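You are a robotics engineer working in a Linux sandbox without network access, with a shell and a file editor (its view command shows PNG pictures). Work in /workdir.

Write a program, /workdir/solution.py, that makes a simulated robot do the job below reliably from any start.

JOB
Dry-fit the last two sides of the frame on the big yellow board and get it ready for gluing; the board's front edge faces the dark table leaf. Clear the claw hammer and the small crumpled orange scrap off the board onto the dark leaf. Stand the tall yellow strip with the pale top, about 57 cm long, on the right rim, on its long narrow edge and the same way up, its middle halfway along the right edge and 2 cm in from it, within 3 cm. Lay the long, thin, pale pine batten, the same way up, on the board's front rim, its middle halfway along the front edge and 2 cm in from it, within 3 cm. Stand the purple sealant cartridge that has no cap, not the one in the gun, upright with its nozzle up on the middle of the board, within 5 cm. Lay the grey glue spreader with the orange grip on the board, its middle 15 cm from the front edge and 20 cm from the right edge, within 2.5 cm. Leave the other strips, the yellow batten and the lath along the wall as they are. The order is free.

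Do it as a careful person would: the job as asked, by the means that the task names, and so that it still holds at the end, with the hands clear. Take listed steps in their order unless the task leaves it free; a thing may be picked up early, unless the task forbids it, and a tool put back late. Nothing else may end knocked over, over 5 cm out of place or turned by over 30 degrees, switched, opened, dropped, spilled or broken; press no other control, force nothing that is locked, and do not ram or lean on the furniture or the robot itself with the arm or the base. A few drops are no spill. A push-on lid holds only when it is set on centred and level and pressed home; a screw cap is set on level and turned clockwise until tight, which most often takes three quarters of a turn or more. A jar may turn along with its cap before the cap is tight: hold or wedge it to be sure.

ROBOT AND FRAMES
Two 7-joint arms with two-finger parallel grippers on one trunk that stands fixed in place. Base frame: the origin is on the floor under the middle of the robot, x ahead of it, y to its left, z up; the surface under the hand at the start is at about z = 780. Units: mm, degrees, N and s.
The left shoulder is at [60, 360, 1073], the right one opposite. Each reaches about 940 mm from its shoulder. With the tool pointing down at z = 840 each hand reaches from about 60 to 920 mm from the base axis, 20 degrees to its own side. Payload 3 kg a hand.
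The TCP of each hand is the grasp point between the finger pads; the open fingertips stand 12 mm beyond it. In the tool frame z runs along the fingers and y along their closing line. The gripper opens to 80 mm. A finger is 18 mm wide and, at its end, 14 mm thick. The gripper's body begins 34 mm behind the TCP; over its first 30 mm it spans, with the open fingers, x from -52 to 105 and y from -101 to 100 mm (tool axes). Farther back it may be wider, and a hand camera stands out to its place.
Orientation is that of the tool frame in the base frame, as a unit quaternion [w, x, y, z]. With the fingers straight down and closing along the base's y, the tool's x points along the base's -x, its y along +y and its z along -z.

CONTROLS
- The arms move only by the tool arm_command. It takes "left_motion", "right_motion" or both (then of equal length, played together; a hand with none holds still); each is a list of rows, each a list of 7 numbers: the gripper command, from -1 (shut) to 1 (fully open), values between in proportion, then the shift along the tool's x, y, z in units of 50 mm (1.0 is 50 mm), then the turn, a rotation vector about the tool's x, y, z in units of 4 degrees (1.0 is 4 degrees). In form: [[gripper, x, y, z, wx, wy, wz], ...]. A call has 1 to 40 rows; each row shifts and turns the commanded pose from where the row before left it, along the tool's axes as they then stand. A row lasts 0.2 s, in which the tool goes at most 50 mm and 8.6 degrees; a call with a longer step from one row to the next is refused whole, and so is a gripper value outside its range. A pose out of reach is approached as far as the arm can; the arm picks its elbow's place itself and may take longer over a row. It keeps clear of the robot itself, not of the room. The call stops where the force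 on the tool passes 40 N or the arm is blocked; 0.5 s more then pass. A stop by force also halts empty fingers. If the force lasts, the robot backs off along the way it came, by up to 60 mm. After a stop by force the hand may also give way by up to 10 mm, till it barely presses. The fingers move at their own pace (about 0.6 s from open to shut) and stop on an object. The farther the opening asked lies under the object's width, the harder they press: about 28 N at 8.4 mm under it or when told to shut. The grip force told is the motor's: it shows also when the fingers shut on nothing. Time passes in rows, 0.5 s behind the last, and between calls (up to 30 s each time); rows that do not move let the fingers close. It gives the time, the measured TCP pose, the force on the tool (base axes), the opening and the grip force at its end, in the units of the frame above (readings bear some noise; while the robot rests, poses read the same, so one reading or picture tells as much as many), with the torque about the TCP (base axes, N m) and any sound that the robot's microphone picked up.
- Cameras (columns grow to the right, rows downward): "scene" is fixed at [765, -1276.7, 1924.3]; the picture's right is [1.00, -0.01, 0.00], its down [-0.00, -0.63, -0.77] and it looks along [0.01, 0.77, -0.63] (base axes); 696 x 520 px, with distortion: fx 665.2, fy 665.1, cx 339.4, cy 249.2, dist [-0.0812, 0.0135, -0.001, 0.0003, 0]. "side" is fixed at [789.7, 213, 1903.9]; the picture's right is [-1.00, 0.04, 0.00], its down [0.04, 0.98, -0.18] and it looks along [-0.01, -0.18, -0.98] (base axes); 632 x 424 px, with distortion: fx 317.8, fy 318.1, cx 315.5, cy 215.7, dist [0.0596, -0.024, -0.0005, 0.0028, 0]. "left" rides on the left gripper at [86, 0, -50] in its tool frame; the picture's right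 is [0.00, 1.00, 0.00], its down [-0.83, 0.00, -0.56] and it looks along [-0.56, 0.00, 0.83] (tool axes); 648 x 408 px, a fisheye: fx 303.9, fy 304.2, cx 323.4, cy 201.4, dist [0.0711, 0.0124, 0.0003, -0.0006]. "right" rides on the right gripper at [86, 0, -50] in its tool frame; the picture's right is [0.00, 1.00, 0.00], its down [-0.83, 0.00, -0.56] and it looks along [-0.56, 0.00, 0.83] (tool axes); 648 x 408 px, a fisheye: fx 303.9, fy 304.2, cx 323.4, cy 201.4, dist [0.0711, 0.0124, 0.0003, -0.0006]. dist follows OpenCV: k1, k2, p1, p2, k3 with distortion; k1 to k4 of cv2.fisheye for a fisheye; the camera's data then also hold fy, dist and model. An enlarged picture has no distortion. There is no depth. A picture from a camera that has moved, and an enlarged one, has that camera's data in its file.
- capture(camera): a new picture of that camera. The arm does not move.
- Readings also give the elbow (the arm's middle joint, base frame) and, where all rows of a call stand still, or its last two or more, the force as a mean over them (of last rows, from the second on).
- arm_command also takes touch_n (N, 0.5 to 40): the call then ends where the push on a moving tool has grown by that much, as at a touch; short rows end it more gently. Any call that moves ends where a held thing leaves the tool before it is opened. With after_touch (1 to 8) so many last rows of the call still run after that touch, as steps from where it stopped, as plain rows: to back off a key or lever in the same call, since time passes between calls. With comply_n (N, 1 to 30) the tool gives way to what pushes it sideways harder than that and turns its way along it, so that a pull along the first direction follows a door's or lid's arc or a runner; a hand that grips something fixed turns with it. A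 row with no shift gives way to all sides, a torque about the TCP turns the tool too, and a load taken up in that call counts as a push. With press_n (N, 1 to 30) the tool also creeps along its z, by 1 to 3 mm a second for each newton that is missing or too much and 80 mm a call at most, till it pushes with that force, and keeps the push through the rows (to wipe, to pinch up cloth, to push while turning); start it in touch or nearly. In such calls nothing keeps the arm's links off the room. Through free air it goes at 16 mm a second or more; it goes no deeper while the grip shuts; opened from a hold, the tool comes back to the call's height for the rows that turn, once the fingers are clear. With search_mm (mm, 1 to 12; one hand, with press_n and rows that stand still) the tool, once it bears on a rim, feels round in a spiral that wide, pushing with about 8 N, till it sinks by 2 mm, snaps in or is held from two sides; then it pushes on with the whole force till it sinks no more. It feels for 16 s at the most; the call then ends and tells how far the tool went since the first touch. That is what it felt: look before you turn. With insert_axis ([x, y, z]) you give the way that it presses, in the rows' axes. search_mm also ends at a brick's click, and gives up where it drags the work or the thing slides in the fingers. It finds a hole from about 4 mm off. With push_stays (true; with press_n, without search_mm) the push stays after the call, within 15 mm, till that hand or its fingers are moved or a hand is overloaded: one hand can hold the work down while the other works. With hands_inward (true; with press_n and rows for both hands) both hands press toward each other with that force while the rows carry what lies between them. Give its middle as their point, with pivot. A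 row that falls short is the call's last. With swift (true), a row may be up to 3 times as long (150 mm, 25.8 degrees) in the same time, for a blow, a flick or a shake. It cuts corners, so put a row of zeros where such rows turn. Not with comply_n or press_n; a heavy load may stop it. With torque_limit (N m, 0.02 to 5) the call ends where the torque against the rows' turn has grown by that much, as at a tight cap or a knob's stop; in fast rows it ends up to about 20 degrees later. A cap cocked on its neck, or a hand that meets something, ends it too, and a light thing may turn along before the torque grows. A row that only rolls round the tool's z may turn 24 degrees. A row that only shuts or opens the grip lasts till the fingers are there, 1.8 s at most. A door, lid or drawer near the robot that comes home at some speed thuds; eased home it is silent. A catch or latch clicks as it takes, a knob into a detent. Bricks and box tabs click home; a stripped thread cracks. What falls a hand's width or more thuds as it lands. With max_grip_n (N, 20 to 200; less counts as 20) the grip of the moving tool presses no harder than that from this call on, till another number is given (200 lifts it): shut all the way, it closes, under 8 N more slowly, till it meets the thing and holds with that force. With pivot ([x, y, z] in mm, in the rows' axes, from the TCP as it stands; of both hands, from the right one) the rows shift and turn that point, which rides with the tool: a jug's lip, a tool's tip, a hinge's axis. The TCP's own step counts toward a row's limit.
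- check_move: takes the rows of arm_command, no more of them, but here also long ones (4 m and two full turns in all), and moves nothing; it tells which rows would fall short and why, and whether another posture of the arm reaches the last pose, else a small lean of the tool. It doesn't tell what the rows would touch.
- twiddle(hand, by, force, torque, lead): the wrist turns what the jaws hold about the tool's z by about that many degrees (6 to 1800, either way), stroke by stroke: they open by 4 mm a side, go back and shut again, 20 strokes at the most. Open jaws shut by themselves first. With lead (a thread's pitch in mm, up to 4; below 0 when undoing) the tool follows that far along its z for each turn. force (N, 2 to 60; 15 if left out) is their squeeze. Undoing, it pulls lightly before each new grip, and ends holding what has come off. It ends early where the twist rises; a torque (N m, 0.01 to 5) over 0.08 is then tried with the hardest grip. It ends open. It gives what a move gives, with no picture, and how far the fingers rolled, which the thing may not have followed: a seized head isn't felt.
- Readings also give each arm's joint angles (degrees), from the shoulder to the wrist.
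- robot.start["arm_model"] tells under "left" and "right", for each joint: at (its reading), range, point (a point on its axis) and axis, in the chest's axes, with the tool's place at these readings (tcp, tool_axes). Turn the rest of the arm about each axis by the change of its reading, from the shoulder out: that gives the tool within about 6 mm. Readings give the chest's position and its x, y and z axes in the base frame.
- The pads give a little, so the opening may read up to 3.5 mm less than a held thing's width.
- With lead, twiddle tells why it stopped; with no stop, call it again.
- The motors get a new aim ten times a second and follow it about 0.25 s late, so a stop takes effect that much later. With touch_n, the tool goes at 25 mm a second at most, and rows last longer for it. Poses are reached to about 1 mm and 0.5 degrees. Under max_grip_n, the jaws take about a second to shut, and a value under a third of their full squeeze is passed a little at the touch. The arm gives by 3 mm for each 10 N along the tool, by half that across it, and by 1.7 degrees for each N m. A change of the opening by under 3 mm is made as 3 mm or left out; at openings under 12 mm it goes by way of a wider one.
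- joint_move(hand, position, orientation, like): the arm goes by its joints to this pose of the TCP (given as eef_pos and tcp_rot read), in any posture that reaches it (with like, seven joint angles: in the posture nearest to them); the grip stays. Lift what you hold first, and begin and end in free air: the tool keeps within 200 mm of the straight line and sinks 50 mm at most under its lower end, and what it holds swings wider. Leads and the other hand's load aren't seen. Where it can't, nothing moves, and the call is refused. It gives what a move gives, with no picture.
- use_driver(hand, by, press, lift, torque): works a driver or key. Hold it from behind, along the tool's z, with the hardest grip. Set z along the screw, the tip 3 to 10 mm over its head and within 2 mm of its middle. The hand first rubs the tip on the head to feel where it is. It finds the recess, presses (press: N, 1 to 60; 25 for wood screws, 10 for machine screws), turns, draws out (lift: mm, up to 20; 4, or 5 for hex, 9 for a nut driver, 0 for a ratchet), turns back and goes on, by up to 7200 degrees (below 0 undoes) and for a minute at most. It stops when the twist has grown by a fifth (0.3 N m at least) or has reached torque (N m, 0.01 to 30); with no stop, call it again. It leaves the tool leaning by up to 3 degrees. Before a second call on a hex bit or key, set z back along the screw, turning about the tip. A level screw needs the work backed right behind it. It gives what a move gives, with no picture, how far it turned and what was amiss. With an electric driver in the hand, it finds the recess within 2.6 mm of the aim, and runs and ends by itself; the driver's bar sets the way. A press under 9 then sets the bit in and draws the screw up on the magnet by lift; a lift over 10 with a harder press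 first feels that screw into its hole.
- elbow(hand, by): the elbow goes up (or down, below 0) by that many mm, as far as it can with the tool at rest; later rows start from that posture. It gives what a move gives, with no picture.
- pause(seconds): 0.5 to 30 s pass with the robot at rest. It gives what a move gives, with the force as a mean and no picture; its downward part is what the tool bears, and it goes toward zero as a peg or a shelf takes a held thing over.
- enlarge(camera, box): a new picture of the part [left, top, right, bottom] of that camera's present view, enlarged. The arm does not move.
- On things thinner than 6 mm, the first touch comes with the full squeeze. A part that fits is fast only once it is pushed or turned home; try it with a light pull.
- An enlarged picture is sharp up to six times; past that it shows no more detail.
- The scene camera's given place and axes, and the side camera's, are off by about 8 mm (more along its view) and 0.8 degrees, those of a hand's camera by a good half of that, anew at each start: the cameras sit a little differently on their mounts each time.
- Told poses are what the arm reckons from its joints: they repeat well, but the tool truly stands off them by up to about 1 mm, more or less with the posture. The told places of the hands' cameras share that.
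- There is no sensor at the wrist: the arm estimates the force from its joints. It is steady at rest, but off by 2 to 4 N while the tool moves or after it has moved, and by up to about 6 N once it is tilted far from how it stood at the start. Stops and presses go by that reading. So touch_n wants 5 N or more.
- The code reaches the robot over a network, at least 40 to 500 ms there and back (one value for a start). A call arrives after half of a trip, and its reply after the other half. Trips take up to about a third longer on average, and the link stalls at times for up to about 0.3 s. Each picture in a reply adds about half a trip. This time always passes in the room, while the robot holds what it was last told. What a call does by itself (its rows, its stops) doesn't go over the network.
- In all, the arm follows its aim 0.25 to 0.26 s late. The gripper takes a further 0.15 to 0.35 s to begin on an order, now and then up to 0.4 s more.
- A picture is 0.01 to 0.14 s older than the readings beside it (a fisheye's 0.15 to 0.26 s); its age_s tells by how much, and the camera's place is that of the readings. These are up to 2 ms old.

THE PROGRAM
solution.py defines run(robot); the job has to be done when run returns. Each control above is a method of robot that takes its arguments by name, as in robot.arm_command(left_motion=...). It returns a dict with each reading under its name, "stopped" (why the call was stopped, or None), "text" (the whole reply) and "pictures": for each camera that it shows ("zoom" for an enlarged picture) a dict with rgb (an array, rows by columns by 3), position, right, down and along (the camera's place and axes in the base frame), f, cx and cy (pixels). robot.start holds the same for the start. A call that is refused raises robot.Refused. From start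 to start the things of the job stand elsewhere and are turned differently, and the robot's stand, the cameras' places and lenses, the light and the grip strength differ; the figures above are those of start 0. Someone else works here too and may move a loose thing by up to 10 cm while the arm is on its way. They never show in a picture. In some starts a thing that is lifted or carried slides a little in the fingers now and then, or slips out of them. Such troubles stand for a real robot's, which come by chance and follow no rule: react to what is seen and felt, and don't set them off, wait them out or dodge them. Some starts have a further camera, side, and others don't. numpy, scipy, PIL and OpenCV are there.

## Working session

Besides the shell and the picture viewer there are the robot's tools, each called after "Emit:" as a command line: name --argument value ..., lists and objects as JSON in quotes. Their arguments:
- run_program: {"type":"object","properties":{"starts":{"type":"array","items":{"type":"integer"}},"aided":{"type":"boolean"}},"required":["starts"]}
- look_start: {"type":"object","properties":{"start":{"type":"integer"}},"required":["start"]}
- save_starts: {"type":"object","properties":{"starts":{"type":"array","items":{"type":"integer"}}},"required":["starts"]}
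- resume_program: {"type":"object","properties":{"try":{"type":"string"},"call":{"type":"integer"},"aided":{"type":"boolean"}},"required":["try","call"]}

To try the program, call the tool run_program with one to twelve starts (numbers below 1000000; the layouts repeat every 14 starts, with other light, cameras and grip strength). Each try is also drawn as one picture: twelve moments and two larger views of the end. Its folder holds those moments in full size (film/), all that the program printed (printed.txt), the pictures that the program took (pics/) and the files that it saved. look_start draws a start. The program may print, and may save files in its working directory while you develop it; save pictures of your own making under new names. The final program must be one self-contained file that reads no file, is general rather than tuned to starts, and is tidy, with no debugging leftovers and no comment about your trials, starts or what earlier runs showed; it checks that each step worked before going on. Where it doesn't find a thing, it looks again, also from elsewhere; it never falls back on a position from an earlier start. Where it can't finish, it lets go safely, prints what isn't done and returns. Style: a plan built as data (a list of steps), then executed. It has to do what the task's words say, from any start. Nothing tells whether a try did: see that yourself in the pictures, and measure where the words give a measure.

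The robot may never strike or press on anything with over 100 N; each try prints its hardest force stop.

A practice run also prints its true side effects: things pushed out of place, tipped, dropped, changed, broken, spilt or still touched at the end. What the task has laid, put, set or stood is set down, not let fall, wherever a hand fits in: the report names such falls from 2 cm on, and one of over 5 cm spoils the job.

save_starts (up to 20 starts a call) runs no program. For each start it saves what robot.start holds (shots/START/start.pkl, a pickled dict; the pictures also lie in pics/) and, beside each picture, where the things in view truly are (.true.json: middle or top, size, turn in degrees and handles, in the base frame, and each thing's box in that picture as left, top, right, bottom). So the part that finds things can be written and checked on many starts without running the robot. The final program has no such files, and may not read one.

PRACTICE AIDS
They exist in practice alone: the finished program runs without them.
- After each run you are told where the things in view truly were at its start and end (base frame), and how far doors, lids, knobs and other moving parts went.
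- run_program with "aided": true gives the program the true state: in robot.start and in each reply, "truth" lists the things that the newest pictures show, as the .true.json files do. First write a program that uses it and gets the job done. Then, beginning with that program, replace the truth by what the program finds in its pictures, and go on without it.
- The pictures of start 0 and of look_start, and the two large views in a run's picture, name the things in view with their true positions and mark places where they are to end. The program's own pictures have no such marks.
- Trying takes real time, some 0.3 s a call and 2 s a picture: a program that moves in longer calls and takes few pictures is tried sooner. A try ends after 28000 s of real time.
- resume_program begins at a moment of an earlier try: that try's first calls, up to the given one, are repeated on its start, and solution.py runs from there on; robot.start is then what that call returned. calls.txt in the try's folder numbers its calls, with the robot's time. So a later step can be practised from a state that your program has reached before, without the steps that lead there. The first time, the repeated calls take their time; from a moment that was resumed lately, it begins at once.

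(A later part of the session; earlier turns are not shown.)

```bash
cd /workdir; cat dev/p1_head.py dev/p2_arms.py
```

```text
"""Dry-fit the last two sides of the frame on the yellow board and get it ready for gluing.

PLAN lists the steps. Each step is a closed loop: look for the thing, stop if it is at its goal,
else choose a hand, a grip and a route, carry it there and look again. A thing that no one hand
can take all the way is set down between the arms and gripped anew. Units: mm, degrees, N.
"""
import contextlib
import itertools
from dataclasses import dataclass, replace
from typing import NamedTuple

import cv2
import numpy as np
from scipy.optimize import least_squares
from scipy.spatial.transform import Rotation

TABLE_Z = 780.0
BOARD_Z = TABLE_Z + 4.0
BOARD_DEPTH, BOARD_WIDTH = 523.0, 801.0
FRONT, RIGHT = -BOARD_DEPTH / 2, -BOARD_WIDTH / 2     # edges in the board's frame
LEAF_WIDTH, LEAF_SEAM = 257.0, 15.0                   # a dark seam joins the leaf to the bench
HANDS = ("left", "right")
SIDE = {"left": 1, "right": -1}


# ---------------------------------------------------------------- geometry

def heading(angle):
    return np.array([np.cos(np.radians(angle)), np.sin(np.radians(angle))])


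def bearing(vector):
    return float(np.degrees(np.arctan2(vector[1], vector[0])))


def wrap(angle, period=360.0):
    return (angle + period / 2) % period - period / 2


def unit(vector):
    return vector / max(np.linalg.norm(vector), 1e-9)


class Place(NamedTuple):
    """A frame on the table: its origin and the direction of its first axis."""
    x: float
    y: float
    yaw: float

    @property
    def xy(self):
        return np.array([self.x, self.y])

    @property
    def axes(self):
        return np.array([heading(self.yaw), heading(self.yaw + 90)])

    def to_base(self, points):
        return self.xy + np.asarray(points, float) @ self.axes

    def to_own(self, points):
        return (np.asarray(points, float) - self.xy) @ self.axes.T

    def at(self, u, v, turn=0.0):
        return Place(*self.to_base([u, v]), self.yaw + turn)


class Pose(NamedTuple):
    """A hand's TCP. With tilt 0 the fingers point down and the camera is on the side opposite to
    yaw; tilt leans the fingers toward yaw. Yaw is not wrapped: it tells how the wrist is wound."""
    x: float
    y: float
    z: float
    yaw: float
    tilt: float

    @property
    def xyz(self):
        return np.array(self[:3])

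    @property
    def rotation(self):
        (cy, sy), (ct, st) = heading(self.yaw), heading(self.tilt)
        return np.array([[-cy * ct, -sy, cy * st], [-sy * ct, cy, sy * st], [-st, 0.0, -ct]])

    def shifted(self, dx=0.0, dy=0.0, dz=0.0):
        return self._replace(x=self.x + dx, y=self.y + dy, z=self.z + dz)


def subdivide(poses, step, turn):
    """The poses after the first one, with more between them: at most step and turn apart."""
    fine = []
    for a, b in zip(poses, poses[1:]):
        change = np.subtract(b, a)
        count = int(np.ceil(max(np.linalg.norm(change[:3]) / step, np.hypot(*change[3:]) / turn, 1)))
        fine += [Pose(*(a + change * (i + 1) / count)) for i in range(count)]
    return fine


def gaps(movers, obstacles):
    """The room that columns (x, y, radius, bottom) leave to each of the columns (x, y, radius, top)."""
    a, b = movers[:, None], obstacles[None]
    beside = np.hypot(a[..., 0] - b[..., 0], a[..., 1] - b[..., 1]) - a[..., 2] - b[..., 2]
    return np.maximum(beside, a[..., 3] - b[..., 3]).min(0)


def gap(movers, obstacles):
    return float(gaps(movers, obstacles).min(initial=np.inf))


def bar(start, end, radius):
    """Discs (u, v, radius) that fill a bar."""
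    count = int(np.hypot(*np.subtract(end, start)) / max(radius, 12)) + 2
    return [(*point, radius) for point in np.linspace(start, end, count)]


# ---------------------------------------------------------------- the things

TINTS = {   # of log red, green and blue
    "pale": lambda red, green, blue: blue,
    "white": lambda red, green, blue: (red + blue) / 2,
    "black": lambda red, green, blue: 0.5 * np.maximum(blue - red, -0.3) - np.minimum(red, 4.7),
    "cool": lambda red, green, blue: blue - red,
    "purple": lambda red, green, blue: np.maximum(np.minimum(red + 0.1, blue) - green, -0.05),
    "orange": lambda red, green, blue: np.minimum(red - green, 1.2 * (green - blue)),
}


class Part(NamedTuple):
    """A rectangle of a thing that stands out in a tint from both its sides, along one axis or both."""
    tint: str
    contrast: float          # a modest contrast in that tint
    middle: tuple
    size: tuple
    weight: float = 1.0
    axes: tuple = (1,)


@dataclass(frozen=True, eq=False)
class Thing:
    """A thing as it lies, in its own frame; the fingers close across its first axis."""
    name: str
    discs: list              # its footprint
    height: float
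    seen_at: float           # the height of its parts
    parts: tuple             # how it looks from above, the main part first
    grip_at: tuple           # the best point to hold it
    grip_shifts: tuple       # other points along its axis, each with how much worse it is
    grip_z: float            # the TCP's height over its underside
    tilts: tuple
    openings: dict           # of the fingers, for each angle by which the hand may be turned against it
    held: tuple              # the openings that mean it is held
    period: int = 360        # the turn after which it is the same again

    @property
    def extent(self):
        return max(np.hypot(u, v) + radius for u, v, radius in self.discs)

    def columns(self, place, z):
        discs = np.array(self.discs)
        return np.column_stack([place.to_base(discs[:, :2]), discs[:, 2], np.full(len(discs), z)])


HAMMER = Thing(
    "hammer", bar((-142, 0), (130, 0), 14) + bar((138, -50), (138, 45), 18), height=33, seen_at=18,
    parts=(Part("black", 0.15, (-25, 0), (264, 23), 0.6), Part("pale", 0.2, (141, 5), (25, 100), 0.4, (0,))),
    grip_at=(88, 0), grip_shifts=((0, 0), (-12, 2), (10, 2), (-30, 6)), grip_z=15,
    tilts=(0, -15, 15, -30), openings={0: 64}, held=(18, 36))
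SCRAP = Thing(
    "scrap", [(0, 0, 23)], height=10, seen_at=4, parts=(),
    grip_at=(0, 0), grip_shifts=((0, 0), (-5, 2), (5, 2), (-9, 5), (9, 5), (-13, 9), (13, 9)), grip_z=0,
    tilts=(0, -15, -25, -35, -40, -45), openings=dict.fromkeys((0, -15, 15, -30, 30, -45, 45, -65, 65, 90), 60),
    held=(0.7, 45), period=180)
STRIP = Thing(
    "strip", bar((-278, 0), (278, 0), 7), height=44, seen_at=43,
    parts=(Part("pale", 0.15, (0, 0), (570, 13), 0.75), Part("white", 0.08, (80, 0), (124, 10), 0.25, (0, 1))),
    grip_at=(0, 0), grip_z=28,
    grip_shifts=(*((s, abs(s) / 12) for s in range(-90, 91, 15)), *((s, abs(s) / 4) for s in (-200, -140, 140, 200))),
    tilts=(0, -10, -20), openings={0: 50}, held=(8, 18), period=180)
BATTEN = Thing(
    "batten", bar((-297, 0), (297, 0), 8), height=18, seen_at=16,
    parts=(Part("pale", 0.2, (0, 0), (610, 15)),),
    grip_at=(0, 0), grip_shifts=tuple((s, abs(s) / 20) for s in range(-180, 181, 20)), grip_z=14,
    tilts=(0, -12, -24), openings={0: 50}, held=(9, 20), period=180)
CARTRIDGE = Thing(
    "cartridge", bar((-87, 0), (87, 0), 24) + bar((115, 0), (200, 0), 8), height=47, seen_at=31,
    parts=(Part("purple", 0.06, (-2, 0), (216, 46), 0.75), Part("white", 0.1, (150, 0), (80, 13), 0.25)),
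    grip_at=(30, 0), grip_shifts=((0, 0), (15, 2), (30, 5), (45, 9)), grip_z=27,
    tilts=(0, -8, -15), openings={0: 66}, held=(40, 51))
SPREADER = Thing(
    "spreader", bar((-20, 24), (20, 24), 13) + bar((-10, -6), (10, -6), 22) + bar((-27, -27), (27, -27), 11),
    height=14, seen_at=7,
    parts=(Part("orange", 0.12, (0, 23), (58, 22), 0.6), Part("cool", 0.05, (0, -11), (52, 42), 0.4, (0,))),
    grip_at=(0, 24), grip_shifts=((0, 0), (-5, 2), (5, 2)), grip_z=16,
    tilts=(0, -15, 15, -30), openings={0: 50, 90: 76}, held=(12, 66))
CARTRIDGE_BASE, CARTRIDGE_RADIUS = -110.0, 23.5
STANDING = replace(CARTRIDGE, discs=[(0, 0, 50)], height=330)    # the upright cartridge, with room around it
THINGS = (STRIP, BATTEN, HAMMER, CARTRIDGE, SPREADER, SCRAP)     # each is looked for knowing those before it


# ---------------------------------------------------------------- the plan

class OnLeaf(NamedTuple):
    """Anywhere on the dark leaf, best at this y of the base frame, turned in one of these ways."""
    y: float
    turns: tuple


class OnBoard(NamedTuple):
    """With its middle at a point of the board's frame; turn None leaves the direction free."""
    u: float
    v: float
    turn: float
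    within: float


class Upright(NamedTuple):
    """Standing on its base at a point of the board's frame."""
    u: float
    v: float
    within: float


class Step(NamedTuple):
    text: str
    thing: Thing
    goal: tuple


ANY_TURN = tuple(range(0, 360, 30))
CLEAR_HAMMER = Step("clear the hammer onto the leaf", HAMMER, OnLeaf(420, (90, 270)))
CLEAR_SCRAP = Step("clear the scrap onto the leaf", SCRAP, OnLeaf(690, ANY_TURN))
LAY_BATTEN = Step("lay the batten on the front rim", BATTEN, OnBoard(FRONT + 22, 0, 90, 15))
STAND_STRIP = Step("stand the strip on the right rim", STRIP, OnBoard(0, RIGHT + 24, 0, 14))
LAY_SPREADER = Step("lay the spreader on the board", SPREADER, OnBoard(FRONT + 150, RIGHT + 200, None, 12))
LOOK_OVER = [CLEAR_SCRAP, CLEAR_HAMMER, LAY_BATTEN, STAND_STRIP, LAY_SPREADER]     # a step that holds costs one look
PLAN = [
    CLEAR_HAMMER,
    Step("take the cartridge away from the right rim", CARTRIDGE, OnLeaf(100, (270,))),
    Step("set the strip aside, so that it and the batten need not cross", STRIP, OnBoard(30, 238, -30, 25)),
    CLEAR_SCRAP,
    LAY_BATTEN,
    STAND_STRIP,
    LAY_SPREADER,
    *LOOK_OVER,
    Step("stand the cartridge on the middle of the board", CARTRIDGE, Upright(0, 0, 35)),
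    *LOOK_OVER,
]


# ---------------------------------------------------------------- the arms

UPPER_ARM, FOREARM, FOREARM_BEND = 326.6, 392.8, 12.1
WRIST_BEHIND, WRIST_ASIDE = 207.0, 88.0
CAMERA_IN_TOOL = np.array([86.0, 0.0, -50.0])
TRAVEL_Z = TABLE_Z + 150
FINGER_BALLS = ((7, 4, 9), (16, -20, 12))      # how far out from the pad, how far ahead, radius
HAND_BALLS = np.array([(0, y, -55, 21) for y in range(-80, 81, 20)]
                      + [(-36, 0, -60, 19), (95, 0, -68, 21), (0, 0, -140, 46)], float)


class Trouble(Exception):
    """A move did not go as planned; the step looks again and starts over."""


class Arms:
    """Moves the hands along lists of poses and tells which poses they can take."""

    def __init__(self, robot):
        self.robot = robot
        self.reading = robot.start
        self.opening, self.busy = dict.fromkeys(HANDS, 80.0), None
        self.tall = np.zeros((0, 4))        # columns that reach above the travel height
        self.shoulder, self.roll_range, self.aim = {}, {}, {}
        for hand in HANDS:
            model = robot.start["arm_model"][hand]
            self.shoulder[hand] = np.add(robot.start["chest position"], model["point"][0])
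            self.roll_range[hand] = model["range"][6]
            roll = SIDE[hand] * self.reading[hand + "_joint angles"][6]
            self.aim[hand] = Pose(0, 0, 0, roll, 0)

    def width(self, hand):
        return self.reading[hand + "_width"]

    def frame(self, hand):
        w, x, y, z = self.reading[hand + "_tcp_rot"]
        return np.array(self.reading[hand + "_eef_pos"]), Rotation.from_quat([x, y, z, w]).as_matrix()

    def pose(self, hand):
        position, rotation = self.frame(hand)
        last = self.aim[hand].yaw
        yaw = last + wrap(bearing(rotation[:, 1]) - 90 - last)
        return Pose(*position, yaw, bearing((-rotation[2, 2], -rotation[2, 0])))

    def outward(self, hand, xy):
        return bearing(np.asarray(xy) - self.shoulder[hand][:2])

    def nearest_first(self, xy):
        """The hands, first the one that is best placed to look at a point."""
        return sorted(HANDS, key=lambda hand: np.linalg.norm(xy - self.shoulder[hand][:2]) - 120 * (hand == self.busy))

    def posture(self, hand, pose):
        """The wrist's place, how far it is from full stretch, and its bend and roll, elbow up."""
        rotation = pose.rotation
        axis = rotation[:, 2]
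        behind = pose.xyz - WRIST_BEHIND * axis - self.shoulder[hand]
        forearm = out = unit(np.array([behind[0], behind[1], 0.0]))
        for _ in range(5):
            aside = unit(forearm - (forearm @ axis) * axis)
            wrist = behind - WRIST_ASIDE * (aside if aside @ out > -0.3 else -aside)
            span = np.linalg.norm(wrist)
            cosine = (span ** 2 + FOREARM ** 2 - UPPER_ARM ** 2) / (2 * span * FOREARM)
            dip = np.degrees(np.arccos(np.clip(cosine, -1, 1)) - np.arcsin(wrist[2] / span)) + FOREARM_BEND
            level, drop = heading(dip)
            forearm = np.array([*(level * unit(wrist[:2])), -drop])
        bend = np.degrees(np.arccos(np.clip(forearm @ axis, -1, 1))) * (1 if aside @ out > -0.3 else -1)
        wound = pose.yaw - bearing(out)
        roll = wound + wrap(-bearing((-aside @ rotation[:, 0], aside @ rotation[:, 1])) - wound)
        return wrist + self.shoulder[hand], UPPER_ARM + FOREARM - span, bend, SIDE[hand] * roll

    def windings(self, hand, pose, slack=8.0):
        """The pose in each winding of the wrist that the arm can take with that much reach to spare."""
        if np.linalg.norm(pose.xyz - self.shoulder[hand]) > UPPER_ARM + FOREARM + WRIST_BEHIND + 20:
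            return []
        _, spare, bend, roll = self.posture(hand, pose)
        low, high = self.roll_range[hand]
        turns = [360 * (count - round(pose.yaw / 360)) for count in (-1, 0, 1)]
        return [pose._replace(yaw=pose.yaw + turn) for turn in turns
                if slack <= spare < 460 and 12 < bend < 150 and low + 12 < roll + SIDE[hand] * turn < high - 12]

    def can_take(self, hand, pose, slack=8.0):
        return pose in self.windings(hand, pose, slack)

    def columns(self, hand, pose, opening):
        """The fingers, hand and wrist as columns (x, y, radius, bottom)."""
        fingers = [(0, side * (opening / 2 + out), z, radius) for out, z, radius in FINGER_BALLS for side in (-1, 1)]
        balls = np.vstack([fingers, HAND_BALLS])
        centres = np.vstack([pose.xyz + balls[:, :3] @ pose.rotation.T, self.posture(hand, pose)[0]])
        radii = np.append(balls[:, 3], 62)
        return np.column_stack([centres[:, :2], radii, centres[:, 2] - radii])

    def passes(self, hand, pose):
        return gap(self.columns(hand, pose, 80), self.tall) > 20

    def _rows(self, hand, poses, step, turn):
        position, rotation = self.frame(hand)
        grip = self.opening[hand] / 40 - 1
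        rows = []
        for pose in subdivide([self.pose(hand), *poses], step, turn):
            shift = rotation.T @ (pose.xyz - position)
            twist = Rotation.from_matrix(rotation.T @ pose.rotation).as_rotvec(degrees=True)
            rows.append([float(value) for value in (grip, *shift / 50, *twist / 4)])
            position, rotation = pose.xyz, pose.rotation
        return rows

    def confirms(self, hand, poses):
        """Whether the robot itself finds the whole way in reach."""
        try:
            reply = self.robot.check_move(**{hand + "_motion": self._rows(hand, poses, 900, 35)})
        except self.robot.Refused:
            return False
        return "fall short" not in reply["text"]

    def _command(self, hand, rows, **options):
        try:
            self.reading = self.robot.arm_command(**{hand + "_motion": rows}, **options)
        except self.robot.Refused as refusal:
            raise Trouble(f"a move was refused: {refusal}") from None
        return self.reading["stopped"]

    def move(self, hand, *poses, step=45.0, turn=7.5, **options):
        """Goes through the poses; returns why it stopped early, or None."""
        poses = subdivide([self.pose(hand), *poses], step * 0.9, turn * 0.9)
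        for first in range(0, len(poses), 30):
            part = poses[first:first + 30]
            rows = self._rows(hand, part, step * 1.1, turn * 1.1)
            stopped = self._command(hand, rows[:40], **options)
            self.aim[hand] = part[self.nearest(hand, part)]
            if stopped:
                return stopped
        return None

    def _miss(self, hand, pose):
        position, rotation = self.frame(hand)
        angle = np.degrees(Rotation.from_matrix(rotation.T @ pose.rotation).magnitude())
        return np.linalg.norm(position - pose.xyz) + 2 * angle

    def nearest(self, hand, poses):
        """The index of the pose that the hand is nearest to."""
        return int(np.argmin([self._miss(hand, pose) for pose in poses]))

    def _expect(self, hand, pose, stopped):
        if stopped or self._miss(hand, pose) > 15:
            raise Trouble(f"the {hand} hand did not arrive ({stopped or 'out of reach'})")

    def go(self, hand, *poses, **options):
        """A move that has to arrive."""
        self._expect(hand, poses[-1], self.move(hand, *poses, **options))

    def grip(self, hand, opening, **options):
        self.opening[hand] = float(np.clip(opening, 0, 80))
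        self._command(hand, [[self.opening[hand] / 40 - 1, 0, 0, 0, 0, 0, 0]] * 3, **options)

    def way_to(self, hand, goal):
        """Poses that take an empty hand up, over and down to the goal."""
        start = self.pose(hand)
        high = [pose._replace(z=max(pose.z, TRAVEL_Z)) for pose in (start, goal)]
        over = subdivide(high, 120, 40)
        return [self.eased(hand, pose) for pose in [high[0], *over[:-1]]] + [high[1], goal]

    def eased(self, hand, pose):
        """A pose near this one that the arm can take, clear of what is tall."""
        out = heading(self.outward(hand, pose[:2]))
        shifts = (0, -20, 20, -50, 50, -100, 100) if self.passes(hand, pose) else range(-30, -400, -30)
        for lean, shift in itertools.product((1.0, 0.6, 0.3, 0.0), shifts):
            eased = pose.shifted(*(shift * out))._replace(tilt=lean * pose.tilt)
            if self.can_take(hand, eased, 2.0) and self.passes(hand, eased):
                return eased
        return pose

    def travel(self, hand, goal):
        """Parks the other hand and takes this one, wide open, to the goal; anew if its upper arm gets twisted."""
        self.park(HANDS[1 - HANDS.index(hand)])
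        self.opening[hand], self.busy = 80.0, hand
        stopped = self.move(hand, *self.way_to(hand, goal))
        if abs(self.reading[hand + "_joint angles"][2]) > 80:
            self.park(hand)
            stopped = self.move(hand, *self.way_to(hand, goal))
        self._expect(hand, goal, stopped)

    def park(self, hand):
        """Takes the hand out to its side and untwists the upper arm there."""
        now = self.pose(hand)
        spot = self.shoulder[hand][:2] + (330, 290 * SIDE[hand])
        if np.linalg.norm(now.xyz[:2] - spot) > 30:
            out = self.outward(hand, spot)
            wound = np.clip(SIDE[hand] * (now.yaw - out), -180, 90)
            self.go(hand, *self.way_to(hand, Pose(*spot, TABLE_Z + 280, out + SIDE[hand] * wound, 0)))
        swing, _, twist, elbow, _, bend, roll = self.reading[hand + "_joint angles"]
        if abs(twist) > 35:
            with contextlib.suppress(self.robot.Refused):
                self.reading = self.robot.joint_move(
                    hand=hand, position=self.reading[hand + "_eef_pos"], orientation=self.reading[hand + "_tcp_rot"],
                    like=[swing + twist, 0, 0, elbow, 0, bend, roll])
```

```bash
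cd /workdir; cat dev/p3_eyes.py; cat dev/fk.sh dev/p7_inject.py
```

```text
# ---------------------------------------------------------------- seeing

FINGER_BOXES = [((-12, 37, -10), (12, 58, 15)), ((-14, 40, -36), (14, 72, -6)), ((-21, 0, -70), (21, 104, -31))]
LEAST_SCORE = 0.15


class Picture:
    """A camera's picture as layers: log red, green and blue, and whether the room is seen there."""

    def __init__(self, shot, camera):
        self.shot, self.camera = shot, camera
        self.position = np.array(shot["position"], float)
        self.axes = np.column_stack([shot["right"], shot["down"], shot["along"]])
        rgb = cv2.GaussianBlur(np.asarray(shot["rgb"], np.float32), (3, 3), 0.6)
        self.layers = np.dstack([np.log(rgb + 10), np.ones(rgb.shape[:2], np.float32)])

    def corrected(self, correction):
        """The camera's place and axes after a shift and a turn in its own axes."""
        turn = Rotation.from_rotvec(correction[3:], degrees=True).as_matrix()
        return self.position + self.axes @ correction[:3], self.axes @ turn

    def pixels(self, points):
        """Column and row of base-frame points, and whether they are in the lens's field."""
        shot = self.shot
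        x, y, z = np.moveaxis((points - self.position) @ self.axes, -1, 0)
        k, off_axis = shot.get("dist", np.zeros(5)), np.hypot(x, y) + 1e-9
        angle = np.minimum(np.arctan2(off_axis, z), 1.4)
        if shot.get("model") == "fisheye":
            radius, limit = angle * np.polyval([*k[3::-1], 1], angle ** 2), 1.08
        else:
            radius, limit = np.tan(angle) * np.polyval([k[4], k[1], k[0], 1], np.tan(angle) ** 2), 0.93
        pixels = np.stack([shot["cx"] + shot["f"] * radius * x / off_axis,
                           shot["cy"] + shot.get("fy", shot["f"]) * radius * y / off_axis], -1)
        return pixels.astype(np.float32), angle < limit

    def hide_hand(self, position, rotation):
        """Marks the open fingers and the palm as not seen."""
        hidden = np.zeros(self.layers.shape[:2], np.uint8)
        for (low, high), side in itertools.product(FINGER_BOXES, (1, -1)):
            box = np.array(list(itertools.product(*np.linspace(low, high, 5).T))) * (1, side, 1)
            outline = cv2.convexHull(self.pixels(position + box @ rotation.T)[0])
            cv2.fillConvexPoly(hidden, outline.astype(np.int32), 1)
        self.layers[..., 3] = 1 - hidden

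    def sample(self, points):
        """The layers at a grid of base-frame points."""
        pixels, in_view = self.pixels(points)
        layers = cv2.remap(self.layers, pixels, None, cv2.INTER_LINEAR)
        layers[..., 3] = in_view & (layers[..., 3] > 0.99)
        return layers


def grid(frame, us, vs, z):
    """Base-frame points on a level grid of a frame: rows along its first axis."""
    xy = frame.to_base(np.stack(np.meshgrid(us, vs, indexing="ij"), -1))
    return np.dstack([xy, np.full(xy.shape[:2], z)])


def span(reach, step):
    return step * np.arange(-int(reach / step), int(reach / step) + 1)


def yellowness(layers):
    red, green, blue = np.moveaxis(layers[..., :3], -1, 0)
    return np.float32(np.clip((green - blue - 0.15) / 0.3, 0, 1) * (red > green) * (red > np.log(80)))


def rough_board(pictures, near, reach):
    """Where a rectangle of the board's size covers most yellow and has least of it around."""
    step, best = 6.0, (0.15 * BOARD_DEPTH * BOARD_WIDTH, None)
    us, vs = span(reach - FRONT + 50, step), span(reach - RIGHT + 50, step)
    sizes = [(int((BOARD_WIDTH + rim) / step) | 1, int((BOARD_DEPTH + rim) / step) | 1) for rim in (0, 70)]
    for turn in span(12, 1.5):
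        frame = near.at(0, 0, turn)
        views = [picture.sample(grid(frame, us, vs, BOARD_Z)) for picture in pictures]
        yellow = np.max([yellowness(view) * view[..., 3] for view in views], 0)
        inner, outer = (cv2.boxFilter(yellow, -1, size, normalize=False, borderType=cv2.BORDER_CONSTANT)
                        for size in sizes)
        score = (2 * inner - outer) * step ** 2
        i, j = np.unravel_index(score.argmax(), score.shape)
        if score[i, j] > best[0]:
            best = score[i, j], frame.at(us[i], vs[j])
    return best[1]


def edge_rays(picture, board):
    """Rays, in the camera's axes, to points of the board's front, back and right edges, each with
    that edge's outward direction and its distance from the middle."""
    found = []
    for turn, distance, half in ((180, -FRONT, -RIGHT), (0, -FRONT, -RIGHT), (-90, -RIGHT, -FRONT)):
        points = grid(board.at(0, 0, turn), distance + span(24, 0.5), span(half - 15, 3), BOARD_Z)
        layers = picture.sample(points)
        warmth = cv2.GaussianBlur(np.exp(layers[..., 0]) - np.exp(layers[..., 2]), (3, 0), 1, sigmaY=2)
        drop = -np.gradient(warmth, axis=0)
        for j, i in enumerate(drop[12:-12].argmax(0) + 12):
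            if layers[i - 12:i + 13, j, 3].all() and warmth[i - 12, j] > 60 and abs(warmth[i + 12, j]) < 30:
                found.append([*((points[i, j] - picture.position) @ picture.axes), *heading(turn), distance])
    return np.array(found).reshape(-1, 6)


def fit_board(pictures, board):
    """The board's place and each hand camera's correction that bring all views of its edges together."""
    rays = [edge_rays(picture, board) for picture in pictures]

    def unpack(values):
        return board.at(*values[:3]), dict(zip(HANDS, values[3:].reshape(2, 6)))

    def misfit(values):
        frame, corrections = unpack(values)
        misses = [3 * values[3:] / np.tile([4, 4, 4, 0.4, 0.4, 0.4], 2)]
        for picture, found in zip(pictures, rays):
            position, axes = picture.corrected(corrections[picture.camera])
            ways = found[:, :3] @ axes.T
            points = position[:2] + ways[:, :2] * (BOARD_Z - position[2]) / ways[:, 2:]
            miss = (frame.to_own(points) * found[:, 3:5]).sum(1) - found[:, 5]
            misses.append(miss / (1 + miss ** 2 / 2) ** 0.35)
        return np.concatenate(misses)

    return unpack(least_squares(misfit, np.zeros(15)).x)


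def leaf_edge(pictures, board):
    """Where, in the board's frame, the dark leaf ends and the pale bench begins."""
    us, rise = np.arange(FRONT - 200, FRONT + 1), 0
    for picture in pictures:
        layers = picture.sample(grid(board, us, span(-RIGHT, 10), TABLE_Z))
        rise = rise + ((layers[6:, :, 1] - layers[:-6, :, 1]) * layers[6:, :, 3] * layers[:-6, :, 3]).sum(1)
    return float(us[3 + rise.argmax()]) - LEAF_SEAM


def level_map(picture, frame, reach, step, z, hidden):
    """The picture laid flat at a height around a frame; the columns in hidden count as not seen."""
    ticks = span(reach, step)
    layers = picture.sample(grid(frame, ticks, ticks, z))
    seen, eye = np.ascontiguousarray(layers[..., 3]), picture.position
    for x, y, radius, top in hidden:
        for level in np.linspace(TABLE_Z, top, 3):
            scale = (eye[2] - z) / max(eye[2] - level, 20)
            u, v = frame.to_own(eye[:2] + scale * ((x, y) - eye[:2])) / step + len(ticks) // 2
            cv2.circle(seen, (round(v), round(u)), round((scale * radius + 3) / step), 0, -1)
    layers[..., 3] = seen
    return layers


def turned(layers, angle, rows, columns):
    """The middle of a level map in a frame that is turned by the angle against the map's."""
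    (cosine, sine), middle = heading(angle), layers.shape[0] // 2
    turn = np.array([[cosine, sine], [-sine, cosine]])
    warp = np.column_stack([turn, middle - turn @ (columns, rows)])
    return cv2.warpAffine(layers, warp, (2 * columns + 1, 2 * rows + 1), flags=cv2.INTER_LINEAR | cv2.WARP_INVERSE_MAP)


def mean_along(image, size, axis):
    """The mean over a window of any size, centred on each cell."""
    weights = np.clip(size / 2 + 0.5 - np.abs(span(size / 2 + 0.5, 1)), 0, 1)
    return cv2.filter2D(image, -1, np.expand_dims(weights / weights.sum(), 1 - axis), borderType=cv2.BORDER_CONSTANT)


def mean_around(image, radius):
    ticks = span(radius, 1)
    disc = np.float32(np.hypot(*np.meshgrid(ticks, ticks)) <= radius)
    return cv2.filter2D(image, -1, disc / disc.sum(), borderType=cv2.BORDER_CONSTANT)


def part_score(layers, part, step, any_colour=False):
    """For a thing at each cell of a map, how well this part of it shows; what is not seen counts nothing."""
    tinted = TINTS[part.tint](*np.moveaxis(layers[..., :3], -1, 0))
    layers = np.dstack([tinted, layers if any_colour else layers[..., 3]])
    scores = []
    for axis in part.axes:
        width, length = part.size[axis], part.size[1 - axis]
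        margin = np.clip(width / 4, 4.5, 10)
        inner, outer = mean_along(layers, 0.8 * width / step, axis), mean_along(layers, margin / step, axis)
        offset = round((width / 2 + margin) / step)
        left, right = inner - np.roll(outer, offset, axis), inner - np.roll(outer, -offset, axis)
        seen = (inner[..., -1] > 0.99) & (left[..., -1] < 0.01) & (right[..., -1] < 0.01)
        contrast = np.maximum(np.minimum(left[..., 0], right[..., 0]), 0)
        if any_colour:      # in glare a pale bar may be the darker one
            ridge = np.einsum("ijk,ijk->ij", left[..., 1:4], right[..., 1:4])
            contrast = np.maximum(contrast, np.sqrt(np.clip(ridge, 0, part.contrast ** 2)))
        scores.append(mean_along((contrast / (contrast + part.contrast) - 0.25) * seen, length / step, 1 - axis))
    return part.weight * np.roll(np.min(scores, 0), [-round(offset / step) for offset in part.middle], (0, 1))


class Search(NamedTuple):
    """A search for a thing in some pictures."""
    thing: Thing
    pictures: list
    hidden: list             # columns of the other things, lest they be taken for it
    bias: object             # what a place adds to the score, as a function of base-frame points

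    def match(self, frame, reach, turns, step):
        """The best score of the thing's parts within a reach (along, across) of a frame, and the place."""
        thing = self.thing
        extent = np.abs(np.array(thing.discs)[:, :2]).max(0) + 45
        rows, columns = ((extent + reach) / step).astype(int)
        size = min(np.hypot(*(extent + reach)), thing.extent + 25 + max(reach))
        maps = [level_map(picture, frame, size, step, BOARD_Z + thing.seen_at, self.hidden)
                for picture in self.pictures]
        us, vs = span(reach[0], step), span(reach[1], step)
        window = np.ix_(rows + np.round(us / step).astype(int), columns + np.round(vs / step).astype(int))
        best = -np.inf, frame
        for turn in turns:
            views = [turned(layers, turn, rows, columns) for layers in maps]
            parts = [sum(part_score(view, part, step, any_colour=step <= 1 and part.size[0] > 500) for view in views)
                     for part in thing.parts]
            score = np.minimum(sum(parts), 7 * parts[0])        # the lesser parts alone do not make the thing
            score = score[window] + self.bias(grid(frame.at(0, 0, turn), us, vs, 0)[..., :2])
            i, j = np.unravel_index(score.argmax(), score.shape)
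            if score[i, j] > best[0]:
                best = float(score[i, j]), frame.at(0, 0, turn).at(us[i], vs[j])
        return best

    def shape(self, frame, reach):
        """Tries the thing's parts at every place and turn, coarsely and then finely."""
        thing, width = self.thing, self.thing.parts[0].size[1]
        step, turn = min(width / 3.5, 6), min(np.degrees(0.45 * width / thing.extent), 10)
        turns = np.arange(0, 360 if len(thing.parts) > 1 else 180, turn)
        score, place = self.match(frame, (reach, reach), turns, step)
        return score, self.match(place, (thing.extent / 4 + 10, 8), span(turn, turn / 6), 1.0)[1]

    def creases(self, frame, reach):
        """A small yellow or orange patch full of edges with none around it; its first axis runs along them."""
        step = 1.5
        ticks = span(reach + 50, step)
        cells, score, slopes = grid(frame, ticks, ticks, 0)[..., :2], 0, []
        for picture in self.pictures:
            layers = level_map(picture, frame, reach + 50, step, BOARD_Z + self.thing.seen_at, self.hidden)
            slope = np.dstack(np.gradient(cv2.GaussianBlur(layers[..., 1], (0, 0), 0.8), step))
            steep = np.linalg.norm(slope, axis=2) + 1e-9
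            counts = cv2.erode(layers[..., 3], np.ones((7, 7))) * cv2.dilate(yellowness(layers), np.ones((5, 5)))
            edges = counts * steep ** 2 / (steep ** 2 + 0.018 ** 2)
            beside = mean_around(edges, 12 / step)
            ring = [np.roll(beside, np.round(40 / step * heading(turn)).astype(int), (0, 1)) for turn in ANY_TURN]
            score = score + np.maximum(mean_around(edges, 18 / step) - 0.8 * np.max(ring, 0), 0)
            slopes.append(slope * (edges / steep)[..., None])
        score = np.where(np.linalg.norm(cells - frame.xy, axis=2) < reach, score + self.bias(cells), -np.inf)
        middle, slopes = cells[np.unravel_index(score.argmax(), score.shape)], np.array(slopes)
        for _ in range(3):
            near = np.linalg.norm(cells - middle, axis=2) < 28
            middle = np.average(cells[near], 0, np.linalg.norm(slopes[:, near], axis=2).sum(0) + 1e-6)
        across = slopes[:, near].reshape(-1, 2)
        return float(score.max()), Place(*middle, frame.yaw + bearing(np.linalg.eigh(across.T @ across)[1][:, 0]))


class Eyes:
    """Takes pictures and finds the board and the things in them."""

    def __init__(self, robot, arms):
        self.robot, self.arms = robot, arms
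        self.corrections = dict.fromkeys(HANDS, np.zeros(6))

    def picture(self, hand):
        picture = Picture(self.robot.capture(camera=hand)["pictures"][hand], hand)
        picture.position, picture.axes = picture.corrected(self.corrections[hand])
        picture.hide_hand(*self.arms.frame(hand))
        return picture

    def fixed_pictures(self):
        cameras = ["scene", "side"] if "side" in self.robot.start["pictures"] else ["scene"]
        return [Picture(self.robot.capture(camera=camera)["pictures"][camera], camera) for camera in cameras]

    def measure(self, pictures, board):
        """Puts the hand cameras right by the board's edges; returns the board and the leaf's edge."""
        board, self.corrections = fit_board(pictures, board)
        for picture in pictures:
            picture.position, picture.axes = picture.corrected(self.corrections[picture.camera])
        return board, leaf_edge(pictures, board)

    def search(self, thing, pictures, bench, near):
        def bias(xy):
            far = np.linalg.norm(xy - near.xy, axis=-1) / 5000 if near else 0
            return np.where(bench.may_hold(thing, xy), -far, -np.inf)

        return Search(thing, pictures, bench.columns([other for other in bench.places if other is not thing]), bias)

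    def find(self, thing, pictures, bench, near=None):
        """The thing's place, near the given one or anywhere on the bench; None if it does not show."""
        search = self.search(thing, pictures, bench, near)
        frame, reach = (near, 140) if near else (bench.board.at(-150, -100), 620 - thing.extent)
        score, place = search.shape(frame, reach) if thing.parts else search.creases(frame, reach)
        return place if score > LEAST_SCORE else None

    def still_at(self, thing, picture, bench, place):
        """The place, put right by a close picture that may show only a part of the thing; None if it has moved."""
        if thing.extent < 100:
            found = self.find(thing, [picture], bench, place)
        else:
            score, found = self.search(thing, [picture], bench, place).match(place, (70, 16), span(3, 0.5), 1.0)
            along = found.to_own(place.xy)[0]
            found = found.at(along, 0) if score > LEAST_SCORE and abs(along) < 35 else None
        return found if found and np.linalg.norm(found.xy - place.xy) < 12 else None

    def standing(self, picture, xy, within):
        """Whether the cartridge's purple tube rises over this point."""
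        facing = Place(*xy, bearing(xy - picture.position[:2]))
        offsets = span(within + 50, 1)
        points = np.vstack([grid(facing, [0], offsets, BOARD_Z + height) for height in 160 + span(40, 1)])
        score = part_score(picture.sample(points), CARTRIDGE.parts[0]._replace(size=(80, 2 * CARTRIDGE_RADIUS)), 1)
        return score[40, np.abs(offsets) < within].max() > LEAST_SCORE / 3
cd /workdir/dev; (python fake.py 0 1 2 3 4 5 6 > /tmp/f1.txt 2>&1 &  python fake.py 7 8 9 10 11 12 13 > /tmp/f2.txt 2>&1; wait); cat /tmp/f1.txt /tmp/f2.txt | sed -E 's/\[[^]]*\]//g; s/Place.*//; s/ [0-4]\.[0-9]s//' | tr -d "'(),"| awk '/^start/{printf "\n%s:",$2; next}{printf " | %s",$0}' | tr -s ' ' | sed 's/cartridge/car/g; s/hammer/ham/; s/spreader/spr/g; s/right/R/g; s/left/L/g; s/ off / o/g; s/| car relay 0.0 R 2 3 o85//'
import random
DONE = {}
@hook(Arms, '_command')
def _(f, self, hand, rows, **k):
    rng = CUR.setdefault('rng', random.Random(str(self.robot.start['left_eef_pos'])))
    th = CUR.get('held')
    if not (th and self.opening[hand] == 0 and not k and len(rows) >= (8 if th is SPREADER else 6) and any(rows[-1][1:]) and DONE.get(th.name, 0) < 1
            and rng.random() < PROB[th.name]):
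        return f(self, hand, rows, **k)
    DONE[th.name] = 1
    i = rng.randrange(len(rows) - 4) if th is not SPREADER else min(len(rows) - 5, int(len(rows) * rng.uniform(0.2, 0.55))); g = (self.width(hand) + (14 if th is SCRAP else 6)) / 40 - 1; n = rng.choice((2, 3))
    first = rows[:i] + [[g] + r[1:] for r in rows[i:i + n]] + rows[i + n:i + n + 1]
    r = f(self, hand, first + [[-1, 0, 0, 0, 0, 0, 0]] * 3)
    log('    t=%.0f INJECT' % self.reading['time_s'], th.name, i, len(rows), rr(self.pose(hand)), self.width(hand), (r or '')[:70])
    if r or self.width(hand) < (0.7 if th is SCRAP else 5):
        return r or 'the held thing left the tool'
    return f(self, hand, rows[i + n + 1:])
PROB = dict(hammer=0.1, scrap=0.5, strip=0.1, batten=0.1, cartridge=0.0, spreader=0.7)
```

```bash
cd /workdir; ls; ls -d runs/034* 2>/dev/null; d=$(ls -d runs/034*start0 2>/dev/null | head -1); [ -n "$d" ] && grep -v twist $d/printed.txt | cut -c1-220 | sed -n 1,150p
```

```text
dev
log.txt
pics
runs
shots
solution.py
start0
view
runs/034_start0
runs/034_start10
runs/034_start3
runs/034_start6
Trying again to clear the hammer onto the leaf: the right hand did not arrive (stopped in row 24 (right hand): the force on the tool passed its limit at 40 N (the readings are from after the stop); the commanded pose is 
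Trying again to clear the scrap onto the leaf: the left hand did not arrive (the held thing left the tool).
Trying again to lay the spreader on the board: the spreader slipped.
Trying again to lay the spreader on the board: the right hand did not arrive (the held thing left the tool).
Trying again to clear the hammer onto the leaf: the hammer slipped.
NOT DONE: take the cartridge away from the right rim.
```

```bash
cd /workdir; ls runs/034_start0; cat dev/sum.sh; grep -v twist runs/034_start0/log.txt | cut -c1-230 | sed -n 1,130p
```

```text
calls.txt
film
film.png
log.txt
pics
printed.txt
seen.pkl
solution.py
# condensed log: troubles, moved things, low scores, odd puts
for d in "$@"; do echo "== $d"; awk '/^!! Done/{next} /^!!|MOVED|UNCONF|t=|standing|None/{print; next} /find/{ n=split($0,a,"] "); split(a[2],b," "); if (b[2]+0<0.27) {print; next}; if (match($0,/off \[.*\]/)) { split(substr($0,RSTART+5,RLENGTH-6),o,", "); if (o[1]^2+o[2]^2>196 || o[3]^2>144) print } } /put dz/{ if ($3^2>36) print }' /workdir/runs/$d/log.txt | cut -c1-${W:-150}; done
board [820, 154, 0.0] [823, 160, -0.2] -314.5 {'left': [-4.2, 0.1, 1.3, -0.1, 0.4, -0.2], 'right': [0.8, -1.0, -4.3, -0.2, -0.6, -0.0]}
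  find strip [2, 3, 4, 5] l 0.84 [29, 50, 176.0] 
  find batten [2, 3, 4, 5] l 1.02 [35, -215, 22.6] 
  find hammer [2, 3, 4, 5] l 1.21 [-84, -94, -128.5] 
  find cartridge [2, 3, 4, 5] l 0.69 [35, -433, 175.8] 
  find spreader [2, 3, 4, 5] l 1.54 [-356, -381, -95.0] 
  find scrap [2, 3, 4, 5] l 1.06 [67, 0, -149.2] 
clear the hammer onto the leaf 32.0
  find hammer [6] r 0.54 [-88, -98, -128.5] off [6, -1, 0.0]
  still hammer 7 0.40 [-3, -2, -2.5] 
  carry 0.9 right [675, -3, 799, 51, 0] 3 10 [381, 333, 795, 90, 0]
    picked dz -0.3 w 23.8 27.7
    t=75 right [403, 117, 818, 65, 0] w 23.8 0.0 [-0.3, 1.5, 0.8] stopped in row 24 (right hand): the force on the tool passed its limit at 40 N (the readings are from after the stop); the commanded pose is now the measured on []
    t=75 SLID [17, -2, 23.3] tilt 1 z 794.0 w 0.0 25
    t=75 INJECT hammer 18 30 [403, 117, 818, 65, 0] 0.0 stopped in row 24 (right hand): the force on the tool passed its limit
!! Trying again to clear the hammer onto the leaf: the right hand did not arrive (stopped in row 24 (right hand): the force on the tool passed its limit at 40 N (the readings are from after the stop); the commanded pose is now the
  find strip [8] l 0.37 [30, 46, 175.9] off [-2, 4, -0.1]
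  find batten [9] l 0.57 [38, -215, 22.6] off [3, -1, 0.0]
  find cartridge [10] r 0.41 [35, -435, 175.8] off [-1, 2, 0.0]
  find spreader [11] r 0.56 [-357, -382, -95.0] off [1, -1, 0.0]
  find scrap [12] l 0.50 [69, 1, 27.0] off [-2, 0, -3.9]
  find hammer [13] l 0.38 [-392, 24, -114.1] off [15, -4, 1.2]
take the cartridge away from the right rim 135.0
  find cartridge [14] r 0.41 [34, -435, 176.0] off [1, 0, 0.2]
  still cartridge 15 0.36 [-6, 0, 0.0] 
  carry 0 right [771, -269, 807, -4, 0] 2 3 [686, -262, 807, -4, 0]
    picked dz -0.1 w 45.2 28.2
    t=159 SLID [-4, 0, 2.6] tilt 90 z 804.0 w 45.2 5
    put dz 2.2 w 45.2 True
  find cartridge [16] r 0.44 [-49, -428, 175.2] off [-1, -1, -0.8]
set the strip aside, so that it and the batten need not cross 169.5
  find strip [17] l 0.35 [30, 47, 175.3] off [0, -1, -0.6]
  still strip 18 0.25 [-38, 0, 0.0] MOVED
  find strip [19] l 0.35 [31, 46, 175.3] off [-1, 1, 0.0]
  still strip 20 0.27 [-36, -1, 0.0] MOVED
  carry 3.2 left [825, 208, 812, -5, 0] 2 10 [828, 413, 812, -30, 0]
    picked dz -0.2 w 12.9 27.6
    t=214 SLID [0, 0, 7.6] tilt 1 z 811.0 w 12.9 8
    t=214 INJECT strip 2 12 [826, 290, 821, -15, 0] 12.9 
    put dz 2.4 w 12.9 True
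  find strip [21] l 0.42 [26, 241, 149.9] off [5, -1, -0.1]
clear the scrap onto the leaf 226.9
  find scrap [22] l 0.58 [70, 2, -155.0] off [1, 1, -1.9]
  find scrap [23] l 0.60 [71, 2, 18.9] off [-1, 1, -6.1]
  carry 5.1 left [894, 162, 800, -155, -40] 2 10 [723, -20, 800, -150, -40]
    picked dz 0.7 w 1.7 8.5
    t=280 left [772, 32, 809, -152, -40] w 1.7 0.0 [-0.5, 0.5, -0.4]  []
    t=280 SLID [32, -18, 38.6] tilt None z 790.0 w 0.0 13
    t=280 INJECT scrap 6 14 [772, 32, 809, -152, -40] 0.0 
!! Trying again to clear the scrap onto the leaf: the left hand did not arrive (the held thing left the tool).
  find strip [24] l 0.41 [27, 240, 149.9] off [-1, 1, 0.0]
  find batten [25] l 0.58 [38, -215, 22.6] off [0, 0, 0.0]
  find hammer [26] l 0.41 [-394, 30, -117.8] off [-5, -5, -3.7]
  find cartridge [27] r 0.46 [-49, -429, 175.2] off [0, 1, 0.0]
  find spreader [28] r 0.56 [-359, -382, -95.0] off [0, -2, 0.0]
  find scrap [29] r 0.56 [-21, -87, 35.0] off [-46, -21, 6.7]
  find scrap [30] r 0.58 [-21, -88, -142.9] off [-1, 0, 2.1]
  find scrap [31] l 0.62 [-17, -87, 39.9] off [-4, 2, 2.8]
  carry 4.1 left [806, 74, 799, -143, -15] 3 10 [382, 691, 795, 0, -15]
    picked dz -0.8 w 1.7 28.3
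    put dz 1.3 w 1.7 False
  find scrap [32] l 0.30 [-440, 528, 172.0] off [3, -2, -8.0]
lay the batten on the front rim 373.5
  find batten [33] l 0.58 [39, -215, 22.6] off [1, 0, 0.0]
  still batten 34 0.34 [0, 3, 0.5] 
  carry 5.3 right [787, -83, 798, 22, 0] 2 10 [584, 81, 798, 90, 0]
    picked dz -1.3 w 14.9 27.6
    t=402 SLID [-5, 0, 13.7] tilt 0 z 794.0 w 14.2 7
    t=402 INJECT batten 0 19 [744, -44, 808, 37, 0] 14.2 
    put dz 6.5 w 14.2 True
  find batten [35] l 0.63 [-238, 3, 90.2] off [3, -1, 0.2]
stand the strip on the right rim 430.1
  find strip [36] l 0.44 [26, 240, 149.9] off [1, 0, 0.0]
make room 434.2
  find cartridge [37] r 0.46 [-48, -428, 175.2] off [-1, -1, 0.0]
  still cartridge 38 0.30 [-5, 8, 0.0] 
  carry 7.7 right [743, -273, 807, -5, 15] 3 14 [379, -428, 807, 90, 15]
    picked dz 0.5 w 45.5 28.2
    put dz 0.9 w 45.2 True
  find cartridge [39] r 0.54 [-445, -558, -89.0] off [-1, -2, 1.0]
  still strip 40 0.19 [-1, -2, 0.0] 
  carry 2.7 left [838, 410, 812, -30, 0] 2 10 [730, -7, 812, -120, 0]
    picked dz -1.1 w 12.9 28.1
    put dz -1.1 w 12.9 True
  find strip [41] l 0.48 [-94, -174, 59.8] off [8, -2, -0.2]
  still strip 42 0.38 [-1, 3, 0.0] 
  carry 1.0 right [726, -13, 812, 60, 0] 2 10 [822, -216, 812, 0, 0]
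    picked dz -0.7 w 12.9 28.3
    put dz -0.3 w 12.9 True
  find strip [43] r 0.42 [3, -376, 0.0] off [3, 1, 0.0]
lay the spreader on the board 569.4
  find spreader [44] r 0.58 [-357, -382, -95.0] off [0, 2, 0.0]
  find spreader [45] r 0.57 [-357, -382, -96.7] off [0, 0, -1.7]
  carry 3.8 right [489, -224, 796, -95, -30] 3 40 [735, -40, 800, -90, -30]
    picked dz 2.4 w 21.4 27.8
!! Trying again to lay the spreader on the board: the spreader slipped.
  find strip [46] r 0.43 [3, -376, 0.0] off [0, 0, 0.0]
  find batten [47] l 0.63 [-238, 3, 90.2] off [0, 0, 0.0]
  find hammer [48] l 0.41 [-394, 29, -118.5] off [1, 1, -0.7]
  find cartridge [49] r 0.54 [-445, -558, -89.0] off [0, 0, 0.0]
  find scrap [50] l 0.34 [-440, 528, -4.7] off [0, 0, 3.3]
  find spreader [51] r 0.55 [-356, -378, -94.8] off [-4, 1, 0.0]
  find spreader [52] r 0.57 [-356, -379, -96.4] off [1, 0, -1.7]
  carry 6.3 right [489, -226, 796, -95, -30] 3 40 [735, -45, 800, -90, -30]
    picked dz 2.4 w 21.4 28.5
    t=678 right [471, -45, 836, -95, -30] w 21.4 0.0 [2.3, -1.1, 0.6]  []
    t=678 SLID [-59, 8, 8.9] tilt 0 z 787.0 w 0.0 14
    t=678 INJECT spreader 7 26 [471, -45, 836, -95, -30] 0.0 
!! Trying again to lay the spreader on the board: the right hand did not arrive (the held thing left the tool).
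  find strip [53] r 0.44 [-6, -376, 0.0] off [-8, 0, 0.0]
  find batten [54] l 0.63 [-238, 3, 90.2] off [0, 0, 0.0]
  find hammer [55] l 0.41 [-394, 29, -118.5] off [0, 0, 0.0]
  find cartridge [56] r 0.54 [-445, -558, -89.0] off [0, 0, 0.0]
  find scrap [57] l 0.35 [-441, 529, 174.6] off [0, 0, -0.7]
  find spreader [58] l 0.55 [-369, -245, -94.9] off [45, 10, 0.0]
  find spreader [59] l 0.56 [-369, -247, -94.9] off [2, 0, 0.0]
  find spreader [60] r 0.56 [-371, -251, -93.2] off [4, -2, 1.7]
  carry 0.5 right [475, -91, 796, 85, 0] 2 40 [735, -40, 800, 90, 0]
    picked dz 0.4 w 21.1 27.7
    put dz 0.5 w 21.1 False
  find spreader [61] r 0.51 [-109, -198, -90.0] off [-2, 2, 0.0]
clear the scrap onto the leaf 760.5
  find scrap [62] l 0.31 [-441, 528, -7.2] off [0, 1, -1.8]
clear the hammer onto the leaf 768.3
  find hammer [63] l 0.42 [-394, 30, -117.9] off [-1, 0, 0.6]
  still hammer 64 0.28 [2, -2, 3.0] 
  carry 0.6 right [391, 112, 795, 62, 0] 2 14 [381, 333, 795, 90, 0]
    picked dz 0.6 w 23.8 28.7
    t=793 SLID [2, 1, 13.3] tilt 1 z 794.0 w 22.8 2
    t=796 right [382, 335, 818, 90, 0] w 22.8 0.0 [0.3, -0.9, 4.5]  []
```

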